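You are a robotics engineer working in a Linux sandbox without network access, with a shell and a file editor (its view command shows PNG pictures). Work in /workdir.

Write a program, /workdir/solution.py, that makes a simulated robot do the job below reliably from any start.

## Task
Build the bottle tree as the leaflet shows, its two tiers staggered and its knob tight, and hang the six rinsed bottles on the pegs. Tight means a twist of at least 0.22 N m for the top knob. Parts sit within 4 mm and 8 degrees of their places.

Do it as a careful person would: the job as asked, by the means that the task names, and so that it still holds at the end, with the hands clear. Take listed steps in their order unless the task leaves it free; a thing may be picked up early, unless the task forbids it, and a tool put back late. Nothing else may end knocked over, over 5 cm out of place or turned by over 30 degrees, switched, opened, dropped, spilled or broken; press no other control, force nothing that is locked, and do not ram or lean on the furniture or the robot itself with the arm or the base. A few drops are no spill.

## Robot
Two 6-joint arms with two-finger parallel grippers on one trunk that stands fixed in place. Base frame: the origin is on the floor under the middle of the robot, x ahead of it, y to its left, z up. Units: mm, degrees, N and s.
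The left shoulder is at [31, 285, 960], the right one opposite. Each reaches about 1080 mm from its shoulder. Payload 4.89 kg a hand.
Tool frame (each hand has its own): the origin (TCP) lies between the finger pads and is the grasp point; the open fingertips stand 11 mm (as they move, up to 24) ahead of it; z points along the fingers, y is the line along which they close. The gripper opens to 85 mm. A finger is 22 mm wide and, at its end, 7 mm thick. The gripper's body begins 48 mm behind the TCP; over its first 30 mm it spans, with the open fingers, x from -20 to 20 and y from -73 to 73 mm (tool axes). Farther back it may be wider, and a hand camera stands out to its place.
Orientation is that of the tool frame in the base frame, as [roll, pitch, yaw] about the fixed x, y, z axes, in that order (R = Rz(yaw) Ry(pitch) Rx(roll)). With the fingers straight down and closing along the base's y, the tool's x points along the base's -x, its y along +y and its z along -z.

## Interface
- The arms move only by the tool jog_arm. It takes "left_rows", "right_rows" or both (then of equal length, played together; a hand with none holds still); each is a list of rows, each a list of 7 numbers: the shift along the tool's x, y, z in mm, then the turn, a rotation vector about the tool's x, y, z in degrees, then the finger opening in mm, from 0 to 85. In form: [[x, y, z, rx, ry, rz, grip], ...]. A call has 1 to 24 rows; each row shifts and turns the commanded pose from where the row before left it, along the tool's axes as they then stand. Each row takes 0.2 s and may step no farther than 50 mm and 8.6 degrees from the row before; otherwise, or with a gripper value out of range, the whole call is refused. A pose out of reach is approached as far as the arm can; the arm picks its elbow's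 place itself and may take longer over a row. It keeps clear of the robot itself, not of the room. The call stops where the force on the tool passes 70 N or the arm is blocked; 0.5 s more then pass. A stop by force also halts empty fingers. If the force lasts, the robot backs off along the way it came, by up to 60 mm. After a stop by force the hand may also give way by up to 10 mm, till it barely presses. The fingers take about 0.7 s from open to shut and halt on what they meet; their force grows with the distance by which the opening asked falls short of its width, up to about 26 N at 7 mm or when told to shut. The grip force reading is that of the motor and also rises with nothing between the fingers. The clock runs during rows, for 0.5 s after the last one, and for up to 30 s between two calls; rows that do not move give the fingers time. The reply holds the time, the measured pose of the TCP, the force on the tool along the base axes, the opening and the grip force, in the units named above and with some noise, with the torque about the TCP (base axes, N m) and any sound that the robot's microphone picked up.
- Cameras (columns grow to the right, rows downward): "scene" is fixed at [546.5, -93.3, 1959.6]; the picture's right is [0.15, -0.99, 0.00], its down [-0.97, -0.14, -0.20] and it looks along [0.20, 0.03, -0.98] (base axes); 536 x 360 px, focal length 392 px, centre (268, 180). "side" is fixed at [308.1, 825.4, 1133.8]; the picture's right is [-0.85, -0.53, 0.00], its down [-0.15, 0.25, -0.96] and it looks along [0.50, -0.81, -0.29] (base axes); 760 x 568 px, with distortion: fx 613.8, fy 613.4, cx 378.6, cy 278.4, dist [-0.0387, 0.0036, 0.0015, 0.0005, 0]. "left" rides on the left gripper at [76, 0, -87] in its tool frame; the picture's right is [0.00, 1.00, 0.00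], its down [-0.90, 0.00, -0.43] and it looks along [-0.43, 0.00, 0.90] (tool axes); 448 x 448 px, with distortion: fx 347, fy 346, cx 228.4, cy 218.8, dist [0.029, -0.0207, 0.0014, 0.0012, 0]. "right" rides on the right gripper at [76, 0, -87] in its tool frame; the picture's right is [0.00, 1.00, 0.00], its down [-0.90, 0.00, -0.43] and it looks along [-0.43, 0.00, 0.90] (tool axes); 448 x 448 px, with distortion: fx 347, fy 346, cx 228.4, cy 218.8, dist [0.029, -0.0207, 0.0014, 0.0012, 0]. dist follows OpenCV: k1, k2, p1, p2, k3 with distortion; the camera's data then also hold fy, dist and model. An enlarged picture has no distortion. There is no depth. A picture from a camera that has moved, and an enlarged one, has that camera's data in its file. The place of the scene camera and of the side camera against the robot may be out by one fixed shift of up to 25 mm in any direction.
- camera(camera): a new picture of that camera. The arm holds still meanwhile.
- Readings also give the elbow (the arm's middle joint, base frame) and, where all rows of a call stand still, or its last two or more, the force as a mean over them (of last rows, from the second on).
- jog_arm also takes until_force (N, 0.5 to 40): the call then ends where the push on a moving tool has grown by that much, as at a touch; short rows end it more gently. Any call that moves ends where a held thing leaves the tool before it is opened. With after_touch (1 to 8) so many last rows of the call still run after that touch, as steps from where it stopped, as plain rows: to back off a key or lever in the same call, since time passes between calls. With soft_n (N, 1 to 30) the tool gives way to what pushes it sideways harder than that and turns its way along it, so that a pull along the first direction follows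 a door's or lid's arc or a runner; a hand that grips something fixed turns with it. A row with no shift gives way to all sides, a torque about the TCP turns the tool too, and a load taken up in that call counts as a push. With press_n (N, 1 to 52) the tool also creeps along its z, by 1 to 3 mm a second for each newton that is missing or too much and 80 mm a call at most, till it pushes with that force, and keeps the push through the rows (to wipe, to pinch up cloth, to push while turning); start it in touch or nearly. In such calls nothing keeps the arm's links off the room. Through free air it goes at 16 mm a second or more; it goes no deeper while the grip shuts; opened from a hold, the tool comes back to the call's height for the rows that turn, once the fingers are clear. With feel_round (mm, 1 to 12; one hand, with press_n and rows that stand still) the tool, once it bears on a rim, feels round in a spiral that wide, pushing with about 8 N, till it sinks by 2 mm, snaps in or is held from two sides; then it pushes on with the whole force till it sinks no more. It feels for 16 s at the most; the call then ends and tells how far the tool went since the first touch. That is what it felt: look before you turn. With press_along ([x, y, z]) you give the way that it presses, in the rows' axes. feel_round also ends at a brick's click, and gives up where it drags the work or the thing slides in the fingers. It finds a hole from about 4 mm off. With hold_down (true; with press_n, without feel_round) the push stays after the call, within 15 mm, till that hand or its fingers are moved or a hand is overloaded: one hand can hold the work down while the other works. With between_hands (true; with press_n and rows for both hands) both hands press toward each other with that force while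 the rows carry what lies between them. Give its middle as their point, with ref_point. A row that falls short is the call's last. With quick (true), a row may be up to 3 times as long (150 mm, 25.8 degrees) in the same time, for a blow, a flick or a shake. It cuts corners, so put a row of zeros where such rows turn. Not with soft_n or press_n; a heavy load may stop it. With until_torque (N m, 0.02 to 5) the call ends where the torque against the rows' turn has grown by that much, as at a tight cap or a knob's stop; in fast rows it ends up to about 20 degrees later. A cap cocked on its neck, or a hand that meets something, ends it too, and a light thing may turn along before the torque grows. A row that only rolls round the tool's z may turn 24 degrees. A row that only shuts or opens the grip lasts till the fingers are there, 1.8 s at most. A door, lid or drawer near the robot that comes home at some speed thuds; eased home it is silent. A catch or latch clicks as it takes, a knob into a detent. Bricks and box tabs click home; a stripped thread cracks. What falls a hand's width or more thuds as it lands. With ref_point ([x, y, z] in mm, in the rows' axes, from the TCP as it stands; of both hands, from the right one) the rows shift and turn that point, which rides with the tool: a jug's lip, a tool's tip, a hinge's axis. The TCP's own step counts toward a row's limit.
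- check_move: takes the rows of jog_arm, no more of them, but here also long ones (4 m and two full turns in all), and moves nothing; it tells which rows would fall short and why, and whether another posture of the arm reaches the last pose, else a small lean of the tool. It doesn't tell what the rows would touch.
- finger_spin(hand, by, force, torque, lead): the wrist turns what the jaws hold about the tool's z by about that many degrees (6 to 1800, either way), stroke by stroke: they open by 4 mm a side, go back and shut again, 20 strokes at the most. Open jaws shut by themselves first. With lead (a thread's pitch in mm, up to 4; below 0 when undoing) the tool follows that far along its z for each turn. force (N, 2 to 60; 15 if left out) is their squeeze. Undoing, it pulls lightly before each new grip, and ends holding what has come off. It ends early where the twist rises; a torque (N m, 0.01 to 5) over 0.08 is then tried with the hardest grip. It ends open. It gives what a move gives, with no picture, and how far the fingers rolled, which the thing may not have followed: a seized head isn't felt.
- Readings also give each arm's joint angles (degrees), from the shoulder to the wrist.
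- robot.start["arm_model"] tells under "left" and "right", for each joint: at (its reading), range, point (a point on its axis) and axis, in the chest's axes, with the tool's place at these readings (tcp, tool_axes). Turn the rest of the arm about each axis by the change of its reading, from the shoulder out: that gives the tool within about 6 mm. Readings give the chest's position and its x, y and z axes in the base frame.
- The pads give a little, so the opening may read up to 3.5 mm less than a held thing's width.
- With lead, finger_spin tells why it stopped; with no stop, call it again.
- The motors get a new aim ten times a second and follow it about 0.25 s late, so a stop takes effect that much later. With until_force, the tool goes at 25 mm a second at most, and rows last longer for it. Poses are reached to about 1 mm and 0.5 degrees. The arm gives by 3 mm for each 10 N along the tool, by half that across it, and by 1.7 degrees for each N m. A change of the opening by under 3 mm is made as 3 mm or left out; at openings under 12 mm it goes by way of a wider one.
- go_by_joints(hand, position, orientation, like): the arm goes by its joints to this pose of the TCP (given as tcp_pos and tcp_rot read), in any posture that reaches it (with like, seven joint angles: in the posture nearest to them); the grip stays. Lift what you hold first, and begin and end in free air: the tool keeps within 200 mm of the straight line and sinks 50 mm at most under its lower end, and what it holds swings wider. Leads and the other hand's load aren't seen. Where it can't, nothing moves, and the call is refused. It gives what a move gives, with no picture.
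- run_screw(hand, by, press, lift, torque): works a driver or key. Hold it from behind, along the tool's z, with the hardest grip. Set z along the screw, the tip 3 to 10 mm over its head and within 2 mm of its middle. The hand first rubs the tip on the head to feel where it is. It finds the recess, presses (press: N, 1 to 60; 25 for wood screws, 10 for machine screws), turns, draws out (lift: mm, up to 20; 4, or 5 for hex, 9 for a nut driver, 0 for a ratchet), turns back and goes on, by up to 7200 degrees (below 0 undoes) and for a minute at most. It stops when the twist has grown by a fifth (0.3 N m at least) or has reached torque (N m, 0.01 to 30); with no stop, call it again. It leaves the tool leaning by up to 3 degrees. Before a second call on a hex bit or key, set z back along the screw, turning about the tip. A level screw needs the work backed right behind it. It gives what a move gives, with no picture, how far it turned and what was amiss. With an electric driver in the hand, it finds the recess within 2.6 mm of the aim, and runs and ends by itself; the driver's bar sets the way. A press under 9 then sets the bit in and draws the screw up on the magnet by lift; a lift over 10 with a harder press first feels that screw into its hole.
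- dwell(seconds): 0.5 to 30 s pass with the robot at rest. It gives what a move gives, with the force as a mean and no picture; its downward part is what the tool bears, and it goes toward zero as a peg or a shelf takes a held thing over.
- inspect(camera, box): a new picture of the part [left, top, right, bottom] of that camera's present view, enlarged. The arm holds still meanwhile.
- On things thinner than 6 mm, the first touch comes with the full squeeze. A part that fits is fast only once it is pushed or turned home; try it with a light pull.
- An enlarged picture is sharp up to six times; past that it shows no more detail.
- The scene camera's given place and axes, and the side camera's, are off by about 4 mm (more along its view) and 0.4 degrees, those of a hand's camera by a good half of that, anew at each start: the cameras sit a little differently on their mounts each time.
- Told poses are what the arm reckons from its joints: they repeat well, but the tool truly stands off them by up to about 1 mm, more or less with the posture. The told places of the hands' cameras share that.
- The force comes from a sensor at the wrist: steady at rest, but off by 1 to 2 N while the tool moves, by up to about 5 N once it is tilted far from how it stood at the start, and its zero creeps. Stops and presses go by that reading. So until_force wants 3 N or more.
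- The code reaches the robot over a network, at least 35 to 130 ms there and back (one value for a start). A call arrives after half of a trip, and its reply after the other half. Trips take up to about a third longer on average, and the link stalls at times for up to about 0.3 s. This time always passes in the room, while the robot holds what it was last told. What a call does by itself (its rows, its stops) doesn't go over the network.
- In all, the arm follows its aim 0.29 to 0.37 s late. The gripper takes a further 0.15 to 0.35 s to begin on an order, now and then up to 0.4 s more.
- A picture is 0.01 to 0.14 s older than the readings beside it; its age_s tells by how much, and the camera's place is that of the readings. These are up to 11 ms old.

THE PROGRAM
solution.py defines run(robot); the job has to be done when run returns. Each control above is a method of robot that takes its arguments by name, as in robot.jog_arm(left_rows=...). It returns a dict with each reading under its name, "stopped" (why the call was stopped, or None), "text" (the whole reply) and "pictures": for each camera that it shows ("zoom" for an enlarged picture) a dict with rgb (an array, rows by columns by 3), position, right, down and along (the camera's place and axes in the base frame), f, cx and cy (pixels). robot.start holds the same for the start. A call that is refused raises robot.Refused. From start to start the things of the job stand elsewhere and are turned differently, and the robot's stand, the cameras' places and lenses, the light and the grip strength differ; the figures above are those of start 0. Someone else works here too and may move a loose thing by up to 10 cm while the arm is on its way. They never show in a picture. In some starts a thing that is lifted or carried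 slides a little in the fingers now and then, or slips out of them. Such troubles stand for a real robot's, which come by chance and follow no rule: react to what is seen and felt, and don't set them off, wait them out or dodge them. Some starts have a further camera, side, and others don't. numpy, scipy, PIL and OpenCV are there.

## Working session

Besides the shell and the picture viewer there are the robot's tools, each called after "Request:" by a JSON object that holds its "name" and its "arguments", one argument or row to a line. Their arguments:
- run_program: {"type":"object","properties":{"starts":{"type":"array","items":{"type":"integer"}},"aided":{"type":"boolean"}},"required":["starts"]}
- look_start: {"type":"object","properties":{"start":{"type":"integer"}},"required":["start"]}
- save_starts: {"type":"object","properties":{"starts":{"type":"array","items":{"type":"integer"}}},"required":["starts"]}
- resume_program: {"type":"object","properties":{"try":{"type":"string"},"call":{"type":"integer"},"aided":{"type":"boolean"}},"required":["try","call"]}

Start 0 reads:
clock: 0.0
left_tcp_pos: [628.8, 161.0, 1043.8]
left_tcp_rot: [179.9, -0.1, 180.0]
left_wrist_force: [0.0, 0.0, 0.0]
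left_moment: [0.0, 0.0, 0.0]
left_opening: 85.1
left_grasp_force: 0.2
left_joint angles: [12.1, 17.4, 0.0, 84.4, 101.6, 90.0, 12.1]
left_elbow: [183.1, 385.9, 1365.9]
right_tcp_pos: [519.1, -211.6, 1094.4]
right_tcp_rot: [-180.0, 0.0, 179.9]
right_wrist_force: [0.0, 0.0, 0.0]
right_moment: [0.0, 0.0, 0.0]
right_opening: 85.1
right_grasp_force: 0.1
right_joint angles: [9.0, -0.4, 0.0, 97.5, 97.1, 90.0, 9.1]
right_elbow: [55.8, -414.1, 1384.9]
chest position: [0.0, -0.0, 959.9]
chest axes: [[1.0, -0.0004, 0.0], [0.0004, 1.0, 0.0], [0.0, 0.0, 1.0]]
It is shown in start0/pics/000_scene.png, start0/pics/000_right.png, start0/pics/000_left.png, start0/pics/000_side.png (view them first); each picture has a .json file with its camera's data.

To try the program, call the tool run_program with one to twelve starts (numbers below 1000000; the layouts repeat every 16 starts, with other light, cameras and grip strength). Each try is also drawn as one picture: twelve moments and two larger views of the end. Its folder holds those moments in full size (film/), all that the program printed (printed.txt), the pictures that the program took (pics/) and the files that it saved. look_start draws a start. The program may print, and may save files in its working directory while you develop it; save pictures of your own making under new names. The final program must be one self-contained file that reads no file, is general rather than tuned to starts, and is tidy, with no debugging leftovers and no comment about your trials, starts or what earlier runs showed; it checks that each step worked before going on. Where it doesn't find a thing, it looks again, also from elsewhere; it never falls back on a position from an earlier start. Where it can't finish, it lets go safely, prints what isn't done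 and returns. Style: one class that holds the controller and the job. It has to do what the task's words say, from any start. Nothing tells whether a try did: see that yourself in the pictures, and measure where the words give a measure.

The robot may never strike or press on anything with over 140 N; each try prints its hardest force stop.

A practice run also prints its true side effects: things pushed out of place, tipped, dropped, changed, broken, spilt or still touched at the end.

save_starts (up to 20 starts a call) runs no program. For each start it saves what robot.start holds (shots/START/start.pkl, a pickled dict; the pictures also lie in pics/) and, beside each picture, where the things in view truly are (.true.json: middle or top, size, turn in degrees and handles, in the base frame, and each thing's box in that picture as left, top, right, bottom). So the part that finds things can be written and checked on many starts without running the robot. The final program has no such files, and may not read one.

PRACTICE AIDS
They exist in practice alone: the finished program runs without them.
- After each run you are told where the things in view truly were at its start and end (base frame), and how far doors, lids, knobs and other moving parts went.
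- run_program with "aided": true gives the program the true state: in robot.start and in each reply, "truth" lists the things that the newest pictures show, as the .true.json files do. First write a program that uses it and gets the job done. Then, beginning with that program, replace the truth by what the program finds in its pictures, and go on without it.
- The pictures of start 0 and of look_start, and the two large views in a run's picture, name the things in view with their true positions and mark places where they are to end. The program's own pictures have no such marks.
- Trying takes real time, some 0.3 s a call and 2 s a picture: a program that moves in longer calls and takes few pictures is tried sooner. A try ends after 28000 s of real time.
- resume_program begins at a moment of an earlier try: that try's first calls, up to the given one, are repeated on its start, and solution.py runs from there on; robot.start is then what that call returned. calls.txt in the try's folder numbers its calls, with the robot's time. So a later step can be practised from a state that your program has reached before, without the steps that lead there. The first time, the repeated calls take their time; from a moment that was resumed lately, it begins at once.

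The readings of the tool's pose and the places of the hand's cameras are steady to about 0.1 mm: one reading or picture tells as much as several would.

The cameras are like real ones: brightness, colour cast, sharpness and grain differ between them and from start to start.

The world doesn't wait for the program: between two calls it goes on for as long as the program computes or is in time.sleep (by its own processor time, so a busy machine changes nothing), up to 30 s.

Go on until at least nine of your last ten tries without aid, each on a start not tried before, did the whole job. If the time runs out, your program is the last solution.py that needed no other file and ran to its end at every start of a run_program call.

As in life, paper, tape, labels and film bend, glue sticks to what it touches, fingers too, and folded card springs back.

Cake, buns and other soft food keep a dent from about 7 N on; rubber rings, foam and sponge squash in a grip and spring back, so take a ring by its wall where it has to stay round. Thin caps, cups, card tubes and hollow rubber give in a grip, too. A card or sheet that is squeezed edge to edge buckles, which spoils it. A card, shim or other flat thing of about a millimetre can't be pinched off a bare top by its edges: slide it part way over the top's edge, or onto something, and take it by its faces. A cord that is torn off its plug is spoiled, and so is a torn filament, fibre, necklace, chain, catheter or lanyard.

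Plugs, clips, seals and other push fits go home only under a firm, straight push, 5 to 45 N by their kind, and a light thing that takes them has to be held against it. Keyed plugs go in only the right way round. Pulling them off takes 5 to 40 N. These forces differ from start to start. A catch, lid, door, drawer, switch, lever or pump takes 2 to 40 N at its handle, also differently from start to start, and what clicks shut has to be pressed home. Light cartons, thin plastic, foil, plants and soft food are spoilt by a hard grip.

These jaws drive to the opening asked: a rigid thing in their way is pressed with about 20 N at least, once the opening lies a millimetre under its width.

```bash
cd /workdir && ls -laR . | head -50 && for f in start0/pics/*.json; do echo $f; cat $f; echo; done; nproc; free -g; python3 -c "import numpy, scipy, cv2, PIL; print(numpy.__version__, scipy.__version__, cv2.__version__, PIL.__version__)"
```

```text
.:
total 16
drwxr-xr-x  4 agent agent 4096 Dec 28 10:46 .
drwxr-xr-x 22 root  root  4096 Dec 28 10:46 ..
drwxr-xr-x  2 agent agent 4096 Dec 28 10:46 pics
drwxr-xr-x  3 agent agent 4096 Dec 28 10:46 start0

./pics:
total 8
drwxr-xr-x 2 agent agent 4096 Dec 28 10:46 .
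drwxr-xr-x 4 agent agent 4096 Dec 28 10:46 ..

./start0:
total 12
drwxr-xr-x 3 agent agent 4096 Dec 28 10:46 .
drwxr-xr-x 4 agent agent 4096 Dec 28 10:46 ..
drwxr-xr-x 2 agent agent 4096 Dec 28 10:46 pics

./start0/pics:
total 1736
drwxr-xr-x 2 agent agent   4096 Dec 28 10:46 .
drwxr-xr-x 3 agent agent   4096 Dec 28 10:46 ..
-rw-r--r-- 1 agent agent    269 Jan  1  1970 000_left.json
-rw-r--r-- 1 agent agent 278657 Jan  1  1970 000_left.png
-rw-r--r-- 1 agent agent    272 Jan  1  1970 000_right.json
-rw-r--r-- 1 agent agent 323390 Jan  1  1970 000_right.png
-rw-r--r-- 1 agent agent    194 Jan  1  1970 000_scene.json
-rw-r--r-- 1 agent agent 356652 Jan  1  1970 000_scene.png
-rw-r--r-- 1 agent agent    272 Jan  1  1970 000_side.json
-rw-r--r-- 1 agent agent 785089 Jan  1  1970 000_side.png
start0/pics/000_left.json
{"position": [553.8, 160.5, 1131.8], "right": [0.0006, 1.0, 0.001], "down": [0.9032, -0.0009, 0.4292], "along": [0.4292, 0.0007, -0.9032], "f": 347.0, "cx": 228.4, "cy": 218.8, "fy": 346.0, "dist": [0.029, -0.0207, 0.0014, 0.0012, 0], "model": "radial", "age_s": 0.042}
start0/pics/000_right.json
{"position": [443.0, -210.9, 1182.4], "right": [0.0019, 1.0, 0.0004], "down": [0.9021, -0.0019, 0.4314], "along": [0.4314, -0.0004, -0.9021], "f": 347.0, "cx": 228.4, "cy": 218.8, "fy": 346.0, "dist": [0.029, -0.0207, 0.0014, 0.0012, 0], "model": "radial", "age_s": 0.033}
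start0/pics/000_scene.json
{"position": [546.5, -93.3, 1959.6], "right": [0.1464, -0.9892, 0.0], "down": [-0.9695, -0.1435, -0.1988], "along": [0.1967, 0.0291, -0.98], "f": 392.0, "cx": 268.0, "cy": 180.0, "age_s": 0.046}
start0/pics/000_side.json
{"position": [308.1, 825.4, 1133.8], "right": [-0.8511, -0.525, 0.0], "down": [-0.152, 0.2465, -0.9571], "along": [0.5025, -0.8146, -0.2896], "f": 613.8, "cx": 378.6, "cy": 278.4, "fy": 613.4, "dist": [-0.0387, 0.0036, 0.0015, 0.0005, 0], "model": "radial", "age_s": 0.02}
2
               total        used        free      shared  buff/cache   available
Mem:               3           0           3           0           0           3
Swap:              0           0           0
2.3.5 1.16.1 4.12.0 12.3.0
```

View /workdir/start0/pics/000_scene.png

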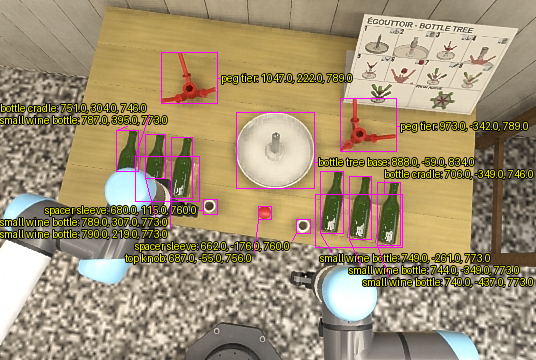

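View /workdir/start0/pics/000_side.png

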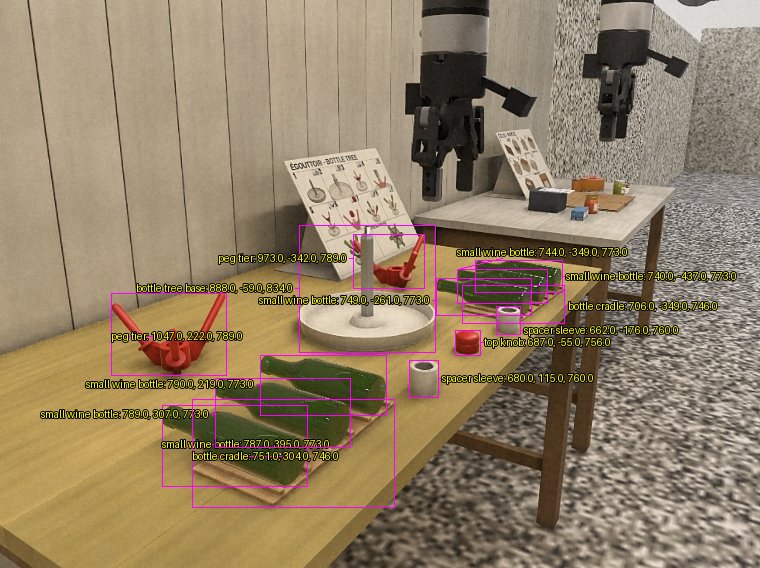

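View /workdir/start0/pics/000_left.png

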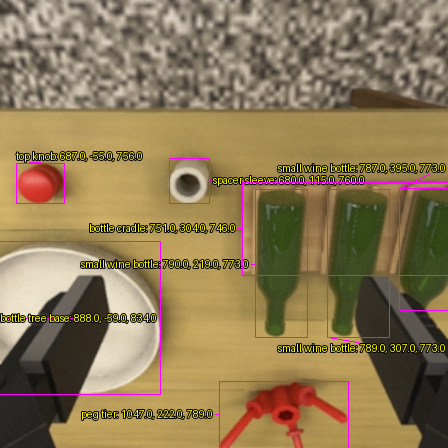

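View /workdir/start0/pics/000_right.png

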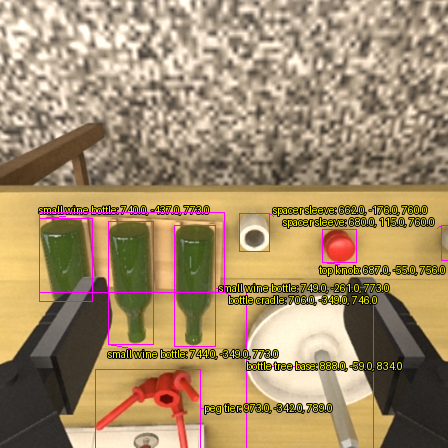

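Request:
{"name": "save_starts", "arguments": {
  "starts": [0,1,2,3,4,5,6,7,8,9,10,11,12,13,14,15]
}}

```text
shots/0: start.pkl, pics/000_scene.true.json, pics/000_right.true.json, pics/000_left.true.json, pics/000_side.true.json
shots/1: start.pkl, pics/000_scene.true.json, pics/000_right.true.json, pics/000_left.true.json, pics/000_side.true.json
shots/2: start.pkl, pics/000_scene.true.json, pics/000_right.true.json, pics/000_left.true.json, pics/000_side.true.json
shots/3: start.pkl, pics/000_scene.true.json, pics/000_right.true.json, pics/000_left.true.json, pics/000_side.true.json
shots/4: start.pkl, pics/000_scene.true.json, pics/000_right.true.json, pics/000_left.true.json, pics/000_side.true.json
shots/5: start.pkl, pics/000_scene.true.json, pics/000_right.true.json, pics/000_left.true.json, pics/000_side.true.json
shots/6: start.pkl, pics/000_scene.true.json, pics/000_right.true.json, pics/000_left.true.json, pics/000_side.true.json
shots/7: start.pkl, pics/000_scene.true.json, pics/000_right.true.json, pics/000_left.true.json, pics/000_side.true.json
shots/8: start.pkl, pics/000_scene.true.json, pics/000_right.true.json, pics/000_left.true.json, pics/000_side.true.json
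shots/9: start.pkl, pics/000_scene.true.json, pics/000_right.true.json, pics/000_left.true.json, pics/000_side.true.json
shots/10: start.pkl, pics/000_scene.true.json, pics/000_right.true.json, pics/000_left.true.json, pics/000_side.true.json
shots/11: start.pkl, pics/000_scene.true.json, pics/000_right.true.json, pics/000_left.true.json, pics/000_side.true.json
shots/12: start.pkl, pics/000_scene.true.json, pics/000_right.true.json, pics/000_left.true.json, pics/000_side.true.json
shots/13: start.pkl, pics/000_scene.true.json, pics/000_right.true.json, pics/000_left.true.json, pics/000_side.true.json
shots/14: start.pkl, pics/000_scene.true.json, pics/000_right.true.json, pics/000_left.true.json, pics/000_side.true.json
shots/15: start.pkl, pics/000_scene.true.json, pics/000_right.true.json, pics/000_left.true.json, pics/000_side.true.json
```

```bash
cd /workdir && cat > solution.py <<'E'
import pickle
def run(robot):
    s = robot.start
    print({k:v for k,v in s.items() if k not in ('pictures',)})
    r = robot.inspect(camera='scene', box=[340,5,520,120])
    print(r['text'])
    r = robot.inspect(camera='scene', box=[355,10,440,70])
    r = robot.inspect(camera='scene', box=[430,15,515,75])
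    r = robot.inspect(camera='scene', box=[345,55,435,115])
    r = robot.inspect(camera='scene', box=[410,55,500,115])
    r = robot.inspect(camera='side', box=[275,140,435,285])
    r = robot.inspect(camera='side', box=[100,280,240,385])
    r = robot.inspect(camera='side', box=[290,215,445,360])
    r = robot.inspect(camera='side', box=[400,290,530,405])
    r = robot.inspect(camera='side', box=[155,345,400,510])
    r = robot.inspect(camera='scene', box=[150,40,230,115])
    r = robot.inspect(camera='scene', box=[230,105,320,195])
    print({k:v for k,v in r.items() if k not in ('pictures',)})
    print({k:{a:(b if a!='rgb' else b.shape) for a,b in v.items()} for k,v in r['pictures'].items()})
E
```

```text
(no output)
```

Request:
{"name": "run_program", "arguments": {
  "starts": [0],
  "aided": true
}}

```text
start 0: the program ran to its end; ended at 2 s after 12 calls; force stops 0; side effects: none; picture: runs/002_start0/film.png
truly, at the start (base frame, mm): bottle tree base middle [888.0, -59.0, 834.0], turned -86.0 degrees; spacer sleeve middle [680.0, 115.0, 760.0], turned -6.0 degrees; peg tier middle [1047.0, 222.0, 789.0], turned -99.0 degrees; small wine bottle middle [787.0, 395.0, 773.0], turned -89.0 degrees; small wine bottle middle [789.0, 307.0, 773.0], turned -89.0 degrees; small wine bottle middle [790.0, 219.0, 773.0], turned -89.0 degrees; spacer sleeve middle [662.0, -176.0, 760.0], turned 74.0 degrees; peg tier middle [973.0, -342.0, 789.0], turned -97.0 degrees; small wine bottle middle [749.0, -261.0, 773.0], turned -93.0 degrees; small wine bottle middle [744.0, -349.0, 773.0], turned -93.0 degrees; small wine bottle middle [740.0, -437.0, 773.0], turned -93.0 degrees; top knob middle [687.0, -55.0, 756.0], turned -125.0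 degrees; bottle cradle middle [751.0, 304.0, 746.0], turned -89.0 degrees; bottle cradle middle [706.0, -349.0, 746.0], turned -93.0 degrees
truly, at the end (base frame, mm): bottle tree base middle [888.0, -59.0, 834.0], turned -86.0 degrees; spacer sleeve middle [680.0, 115.0, 760.0], turned -6.0 degrees; peg tier middle [1047.0, 222.0, 789.0], turned -99.0 degrees; small wine bottle middle [787.0, 395.0, 773.0], turned -89.0 degrees; small wine bottle middle [789.0, 307.0, 773.0], turned -89.0 degrees; small wine bottle middle [790.0, 219.0, 773.0], turned -89.0 degrees; spacer sleeve middle [662.0, -176.0, 760.0], turned 74.0 degrees; peg tier middle [973.0, -342.0, 789.0], turned -97.0 degrees; small wine bottle middle [749.0, -261.0, 773.0], turned -93.0 degrees; small wine bottle middle [744.0, -349.0, 773.0], turned -93.0 degrees; small wine bottle middle [740.0, -437.0, 773.0], turned -93.0 degrees; top knob middle [687.0, -55.0, 756.0], turned -125.0 degrees; bottle cradle middle [751.0, 304.0, 746.0], turned -89.0 degrees; bottle cradle middle [706.0, -349.0, 746.0], turned -93.0 degrees
]}}}
2.98 times; it has an f, cx and cy of its own
{'stopped': None, 'text': '4.00 times; it has an f, cx and cy of its own', '4.00 times; it has an f, cx and cy of its own': '', 'truth': [{'name': 'bottle tree base', 'centre': [888.0, -59.0, 834.0], 'size': [250.0, 250.0, 188.0], 'yaw': -86.0, 'tilt': 0, 'foot_top_z': [740.0, 928.0]}, {'name': 'spacer sleeve', 'centre': [680.0, 115.0, 760.0], 'size': [40.0, 40.0, 40.0], 'yaw': -6.0, 'tilt': 0, 'foot_top_z': [740.0, 780.0]}, {'name': 'peg tier', 'centre': [1047.0, 222.0, 789.0], 'size': [155.0, 176.0, 98.0], 'yaw': -99.0, 'tilt': 0, 'foot_top_z': [740.0, 838.0]}, {'name': 'small wine bottle', 'centre': [787.0, 395.0, 773.0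], 'size': [54.0, 54.0, 190.0], 'yaw': -89.0, 'tilt': 90, 'foot_top_z': [744.0, 802.0]}, {'name': 'small wine bottle', 'centre': [789.0, 307.0, 773.0], 'size': [54.0, 54.0, 190.0], 'yaw': -89.0, 'tilt': 90, 'foot_top_z': [744.0, 802.0]}, {'name': 'small wine bottle', 'centre': [790.0, 219.0, 773.0], 'size': [54.0, 54.0, 190.0], 'yaw': -89.0, 'tilt': 90, 'foot_top_z': [744.0, 802.0]}, {'name': 'spacer sleeve', 'centre': [662.0, -176.0, 760.0], 'size': [40.0, 40.0, 40.0], 'yaw': 74.0, 'tilt': 0, 'foot_top_z': [740.0, 780.0]}, {'name': 'peg tier', 'centre': [973.0, -342.0, 789.0], 'size': [155.0, 176.0, 98.0], 'yaw': -97.0, 'tilt': 0, 'foot_top_z': [740.0, 838.0]}, {'name': 'small wine bottle', 'centre': [749.0, -261.0, 773.0], 'size': [54.0, 54.0, 190.0], 'yaw': -93.0, 'tilt': 90, 'foot_top_z': [744.0, 802.0]}, {'name': 'small wine bottle', 'centre': [744.0, -349.0, 773.0], 'size': [54.0, 54.0, 190.0], 'yaw': -93.0, 'tilt': 90, 'foot_top_z': [744.0, 802.0]}, {'name': 'small wine bottle', 'centre': [740.0, -437.0, 773.0], 'size': [54.0, 54.0, 190.0], 'yaw': -93.0, 'tilt': 90, 'foot_top_z': [744.0, 802.0]}, {'name': 'top knob', 'centre': [687.0, -55.0, 756.0], 'size': [40.0, 40.0, 33.0], 'yaw': -125.0, 'tilt': 0, 'foot_top_z': [740.0, 773.0]}, {'name': 'bottle cradle', 'centre': [751.0, 304.0, 746.0], 'size': [256.0, 120.0, 13.0], 'yaw': -89.0, 'tilt': 0, 'foot_top_z': [740.0, 753.0]}, {'name': 'bottle cradle', 'centre': [706.0, -349.0, 746.0], 'size': [256.0, 120.0, 13.0], 'yaw': -93.0, 'tilt': 0, 'foot_top_z': [740.0, 753.0]}]}
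{'zoom': {'position': array([ 546.5,  -93.3, 1959.6]), 'right': array([ 0.1464, -0.9892,  0.    ]), 'down': array([-0.9695, -0.1435, -0.1988]), 'along': array([ 0.1967,  0.0291, -0.98  ]), 'f': 1568.0, 'cx': 240.0, 'cy': 300.0, 'age_s': 0.038, 'rgb': (360, 536, 3)}}
```

```bash
cd /workdir && ls -R runs | head -60; cat runs/002_start0/printed.txt | head -c 7000; cat runs/002_start0/calls.txt; cat shots/0/pics/000_scene.true.json
```

```text
runs:
002_start0

runs/002_start0:
calls.txt
film
film.png
pics
printed.txt
solution.py

runs/002_start0/film:
00_0s.png
01_0s.png
02_0s.png
03_0s.png
04_0s.png
05_0s.png
06_2s.png
07_2s.png
08_2s.png
09_2s.png
10_2s.png
11_2s.png

runs/002_start0/pics:
000_left.json
000_left.png
000_right.json
000_right.png
000_scene.json
000_scene.png
000_side.json
000_side.png
001_zoom.json
001_zoom.png
002_zoom.json
002_zoom.png
003_zoom.json
003_zoom.png
004_zoom.json
004_zoom.png
005_zoom.json
005_zoom.png
006_zoom.json
006_zoom.png
007_zoom.json
007_zoom.png
008_zoom.json
008_zoom.png
009_zoom.json
009_zoom.png
010_zoom.json
010_zoom.png
011_zoom.json
011_zoom.png
012_zoom.json
012_zoom.png
{'stopped': None, 'text': 'clock: 0.0\nleft_tcp_pos: [628.8, 161.0, 1043.8]\nleft_tcp_rot: [179.9, -0.1, 180.0]\nleft_wrist_force: [0.0, 0.0, 0.0]\nleft_moment: [0.0, 0.0, 0.0]\nleft_opening: 85.1\nleft_grasp_force: 0.2\nleft_joint angles: [12.1, 17.4, 0.0, 84.4, 101.6, 90.0, 12.1]\nleft_elbow: [183.1, 385.9, 1365.9]\nright_tcp_pos: [519.1, -211.6, 1094.4]\nright_tcp_rot: [-180.0, 0.0, 179.9]\nright_wrist_force: [0.0, 0.0, 0.0]\nright_moment: [0.0, 0.0, 0.0]\nright_opening: 85.1\nright_grasp_force: 0.1\nright_joint angles: [9.0, -0.4, 0.0, 97.5, 97.1, 90.0, 9.1]\nright_elbow: [55.8, -414.1, 1384.9]\nchest position: [0.0, -0.0, 959.9]\nchest axes: [[1.0, -0.0004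, 0.0], [0.0004, 1.0, 0.0], [0.0, 0.0, 1.0]]', 'clock': 0.0, 'left_tcp_pos': [628.8, 161.0, 1043.8], 'left_tcp_rot': [179.9, -0.1, 180.0], 'left_wrist_force': [0.0, 0.0, 0.0], 'left_moment': [0.0, 0.0, 0.0], 'left_opening': 85.1, 'left_grasp_force': 0.2, 'left_joint angles': [12.1, 17.4, 0.0, 84.4, 101.6, 90.0, 12.1], 'left_elbow': [183.1, 385.9, 1365.9], 'right_tcp_pos': [519.1, -211.6, 1094.4], 'right_tcp_rot': [-180.0, 0.0, 179.9], 'right_wrist_force': [0.0, 0.0, 0.0], 'right_moment': [0.0, 0.0, 0.0], 'right_opening': 85.1, 'right_grasp_force': 0.1, 'right_joint angles': [9.0, -0.4, 0.0, 97.5, 97.1, 90.0, 9.1], 'right_elbow': [55.8, -414.1, 1384.9], 'chest position': [0.0, -0.0, 959.9], 'chest axes': [[1.0, -0.0004, 0.0], [0.0004, 1.0, 0.0], [0.0, 0.0, 1.0]], 'truth': [{'name': 'bottle tree base', 'centre': [888.0, -59.0, 834.0], 'size': [250.0, 250.0, 188.0], 'yaw': -86.0, 'tilt': 0, 'foot_top_z': [740.0, 928.0]}, {'name': 'spacer sleeve', 'centre': [680.0, 115.0, 760.0], 'size': [40.0, 40.0, 40.0], 'yaw': -6.0, 'tilt': 0, 'foot_top_z': [740.0, 780.0]}, {'name': 'peg tier', 'centre': [1047.0, 222.0, 789.0], 'size': [155.0, 176.0, 98.0], 'yaw': -99.0, 'tilt': 0, 'foot_top_z': [740.0, 838.0]}, {'name': 'small wine bottle', 'centre': [787.0, 395.0, 773.0], 'size': [54.0, 54.0, 190.0], 'yaw': -89.0, 'tilt': 90, 'foot_top_z': [744.0, 802.0]}, {'name': 'small wine bottle', 'centre': [789.0, 307.0, 773.0], 'size': [54.0, 54.0, 190.0], 'yaw': -89.0, 'tilt': 90, 'foot_top_z': [744.0, 802.0]}, {'name': 'small wine bottle', 'centre': [790.0, 219.0, 773.0], 'size': [54.0, 54.0, 190.0], 'yaw': -89.0, 'tilt': 90, 'foot_top_z': [744.0, 802.0]}, {'name': 'spacer sleeve', 'centre': [662.0, -176.0, 760.0], 'size': [40.0, 40.0, 40.0], 'yaw': 74.0, 'tilt': 0, 'foot_top_z': [740.0, 780.0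]}, {'name': 'peg tier', 'centre': [973.0, -342.0, 789.0], 'size': [155.0, 176.0, 98.0], 'yaw': -97.0, 'tilt': 0, 'foot_top_z': [740.0, 838.0]}, {'name': 'small wine bottle', 'centre': [749.0, -261.0, 773.0], 'size': [54.0, 54.0, 190.0], 'yaw': -93.0, 'tilt': 90, 'foot_top_z': [744.0, 802.0]}, {'name': 'small wine bottle', 'centre': [744.0, -349.0, 773.0], 'size': [54.0, 54.0, 190.0], 'yaw': -93.0, 'tilt': 90, 'foot_top_z': [744.0, 802.0]}, {'name': 'small wine bottle', 'centre': [740.0, -437.0, 773.0], 'size': [54.0, 54.0, 190.0], 'yaw': -93.0, 'tilt': 90, 'foot_top_z': [744.0, 802.0]}, {'name': 'top knob', 'centre': [687.0, -55.0, 756.0], 'size': [40.0, 40.0, 33.0], 'yaw': -125.0, 'tilt': 0, 'foot_top_z': [740.0, 773.0]}, {'name': 'bottle cradle', 'centre': [751.0, 304.0, 746.0], 'size': [256.0, 120.0, 13.0], 'yaw': -89.0, 'tilt': 0, 'foot_top_z': [740.0, 753.0]}, {'name': 'bottle cradle', 'centre': [706.0, -349.0, 746.0], 'size': [256.0, 120.0, 13.0], 'yaw': -93.0, 'tilt': 0, 'foot_top_z': [740.0, 753.0]}], 'arm_model': {'left': {'at': [12.11, 17.35, 0.0, 84.38, 101.63, 90.04, 12.08], 'range': [[-170.0, 170.0], [-95.0, 112.0], [0.0, 0.0], [2.0, 164.0], [-66.0, 273.0], [-170.0, 170.0], [-175.0, 175.0]], 'point': [[60.0, 420.0, 0.0], [31.1, 285.1, 0.0], [31.1, 285.1, 0.0], [182.5, 386.6, 405.7], [557.7, 306.1, 326.0], [531.1, 181.9, 326.0], [628.7, 161.0, 225.8]], 'axis': [[0.0, 0.0, -1.0], [0.2097, 0.9778, 0.0], [0.0, 0.0, 0.0], [0.2097, 0.9778, 0.0], [-0.2097, -0.9778, 0.0], [0.9778, -0.2097, -0.0018], [0.0016, -0.001, 1.0]], 'slides': [False, False, False, False, False, False, False], 'tcp': [628.5, 161.2, 83.7], 'tool_axes': [[-1.0, 0.0004, 0.0016], [0.0004, 1.0, 0.001], [-0.0016, 0.001, -1.0]]}, 'right': {'at': [9.04, -0.37, 0.0, 97.48, 97.15, 89.99, 9.1], 'range':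 [[-170.0, 170.0], [-95.0, 112.0], [0.0, 0.0], [2.0, 164.0], [-66.0, 273.0], [-170.0, 170.0], [-175.0, 175.0]], 'point': [[60.0, -420.0, 0.0], [38.3, -283.7, 0.0], [38.3, -283.7, 0.0], [56.2, -413.5, 425.0], [440.4, -352.4, 376.5], [420.4, -227.0, 376.5], [519.2, -211.2, 276.6]], 'axis': [[0.0, 0.0, 1.0], [-0.1571, 0.9876, 0.0], [0.0, 0.0, 0.0], [-0.1571, 0.9876, 0.0], [0.1571, -0.9876, 0.0], [-0.9876, -0.1571, -0.0007], [0.0007, 0.0003, -1.0]], 'slides': [False, False, False, False, False, False, False], 'tcp': [519.3, -211.2, 134.5], 'tool_axes': [[-1.0, 0.0011, -0.0007], [0.0011, 1.0, 0.0003], [0.0007, 0.0003, -1.0]]}}}
2.98 times; it has an f, cx and cy of its own
{'stopped': None, 'text': '4.00 times; it has an f, cx and cy of its own', '4.00 times; it has an f, cx and cy of its own': '', 'truth': [{'name': 'bottle tree base', 'centre': [888.0, -59.0, 834.0], 'size': [250.0, 250.0, 188.0], 'yaw': -86.0, 'tilt': 0, 'foot_top_z': [740.0, 928.0]}, {'name': 'spacer sleeve', 'centre': [680.0, 115.0, 760.0], 'size': [40.0, 40.0, 40.0], 'yaw': -6.0, 'tilt': 0, 'foot_top_z': [740.0, 780.0]}, {'name': 'peg tier', 'centre': [1047.0, 222.0, 789.0], 'size': [155.0, 176.0, 98.0], 'yaw': -99.0, 'tilt': 0, 'foot_top_z': [740.0, 838.0]}, {'name': 'small wine bottle', 'centre': [787.0, 395.0, 773.0], 'size': [54.0, 54.0, 190.0], 'yaw': -89.0, 'tilt': 90, 'foot_top_z': [744.0, 802.0]}, {'name': 'small wine bottle', 'centre': [789.0, 307.0, 773.0], 'size': [54.0, 54.0, 190.0], 'yaw': -89.0, 'tilt': 90, 'foot_top_z': [744.0, 802.0]}, {'name': 'small wine bottle', 'centre': [790.0, 219.0, 773.0], 'size': [54.0, 54.0, 190.0], 'yaw': -89.0, 'tilt': 90, 'foot_top_z': [744.0, 802.0]}, {'name': 'spacer sleeve', 'centre': [662.0, -176.0, 760.0], 'size': [40.0, 40.0, 40.0], 'yaw': 74.0, 'tilt':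 0, 'foot_top_z': [740.0, 780.0]}, {'name': 'peg tier', 'centre': [973.0, -342.0, 789.0], 'size': [155.0, 176.0, 98.0], 'yaw': -97.0, 'tilt': 0, 'foot_top_z': [740.0, 838.0]}, {'name': 'small wine bottle', 'centre': [749.0, -261.0, 773.0], 'size': [54.0, 54.0, 190.0], 'yaw': -93.0, 'tilt': 90, 'foot_top_z': [744.0, 802.0]}, {'name': 'small wine bottle', 'centre': [744.0, -349.0, 773.0], 'size': [54.0, 54.0, 190.0], 'yaw': -93.0, 'tilt': 90, 'foot_top_z': [744.0, 802.0]}, {'name': 'small wine bottle', 'centre': [740.0, -437.0, 773.0], 'size': [54.0, 54.0, 190.0], 'yaw': -93.0, 'tilt': 90, 'foot_top_z': [744.0, 802.0]}, {'name': 'top knob', 'centre': [687.0, -55.0, 756.0], 'size': [40.0, 40.0, 33.0], 'yaw': -125.0, 'tilt': 0, 'foot_top_z': [740.0, 773.0]}, {'name': 'bottle cradle', 'centre': [751.0, 304.0, 746.0], 'size': [256.0, 120.0, 13.0], 'yaw': -89.0, 'tilt': 0, 'foot_top_z': [740.0, 753.0]}, {'name': 'bottle 1 0.1 s inspect
2 0.2 s inspect
3 0.3 s inspect
4 0.5 s inspect
5 0.6 s inspect
6 0.7 s inspect
7 0.8 s inspect
8 0.9 s inspect
9 1.1 s inspect
10 1.2 s inspect
11 1.3 s inspect
12 1.5 s inspect
{"time_s": 0.0, "things": [{"name": "bottle tree base", "centre": [888.0, -59.0, 834.0], "size": [250.0, 250.0, 188.0], "yaw": -86.0, "tilt": 0, "foot_top_z": [740.0, 928.0], "box": [236, 112, 314, 188]}, {"name": "spacer sleeve", "centre": [680.0, 115.0, 760.0], "size": [40.0, 40.0, 40.0], "yaw": -6.0, "tilt": 0, "foot_top_z": [740.0, 780.0], "box": [203, 199, 217, 214]}, {"name": "peg tier", "centre": [1047.0, 222.0, 789.0], "size": [155.0, 176.0, 98.0], "yaw": -99.0, "tilt": 0, "foot_top_z": [740.0, 838.0], "box": [161, 52, 217, 103]}, {"name": "small wine bottle", "centre": [787.0, 395.0, 773.0], "size": [54.0, 54.0, 190.0], "yaw": -89.0, "tilt": 90, "foot_top_z": [744.0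, 802.0], "box": [116, 130, 138, 171]}, {"name": "small wine bottle", "centre": [789.0, 307.0, 773.0], "size": [54.0, 54.0, 190.0], "yaw": -89.0, "tilt": 90, "foot_top_z": [744.0, 802.0], "box": [145, 134, 165, 178]}, {"name": "small wine bottle", "centre": [790.0, 219.0, 773.0], "size": [54.0, 54.0, 190.0], "yaw": -89.0, "tilt": 90, "foot_top_z": [744.0, 802.0], "box": [171, 137, 192, 198]}, {"name": "spacer sleeve", "centre": [662.0, -176.0, 760.0], "size": [40.0, 40.0, 40.0], "yaw": 74.0, "tilt": 0, "foot_top_z": [740.0, 780.0], "box": [296, 219, 310, 233]}, {"name": "peg tier", "centre": [973.0, -342.0, 789.0], "size": [155.0, 176.0, 98.0], "yaw": -97.0, "tilt": 0, "foot_top_z": [740.0, 838.0], "box": [340, 98, 396, 151]}, {"name": "small wine bottle", "centre": [749.0, -261.0, 773.0], "size": [54.0, 54.0, 190.0], "yaw": -93.0, "tilt": 90, "foot_top_z": [744.0, 802.0], "box": [320, 171, 343, 233]}, {"name": "small wine bottle", "centre": [744.0, -349.0, 773.0], "size": [54.0, 54.0, 190.0], "yaw": -93.0, "tilt": 90, "foot_top_z": [744.0, 802.0], "box": [349, 176, 371, 239]}, {"name": "small wine bottle", "centre": [740.0, -437.0, 773.0], "size": [54.0, 54.0, 190.0], "yaw": -93.0, "tilt": 90, "foot_top_z": [744.0, 802.0], "box": [377, 182, 400, 245]}, {"name": "top knob", "centre": [687.0, -55.0, 756.0], "size": [40.0, 40.0, 33.0], "yaw": -125.0, "tilt": 0, "foot_top_z": [740.0, 773.0], "box": [258, 206, 271, 219]}, {"name": "bottle cradle", "centre": [751.0, 304.0, 746.0], "size": [256.0, 120.0, 13.0], "yaw": -89.0, "tilt": 0, "foot_top_z": [740.0, 753.0], "box": [135, 156, 199, 201]}, {"name": "bottle cradle", "centre": [706.0, -349.0, 746.0], "size": [256.0, 120.0, 13.0], "yaw": -93.0, "tilt": 0, "foot_top_z": [740.0, 753.0], "box": [315, 194, 402, 247]}]}
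```

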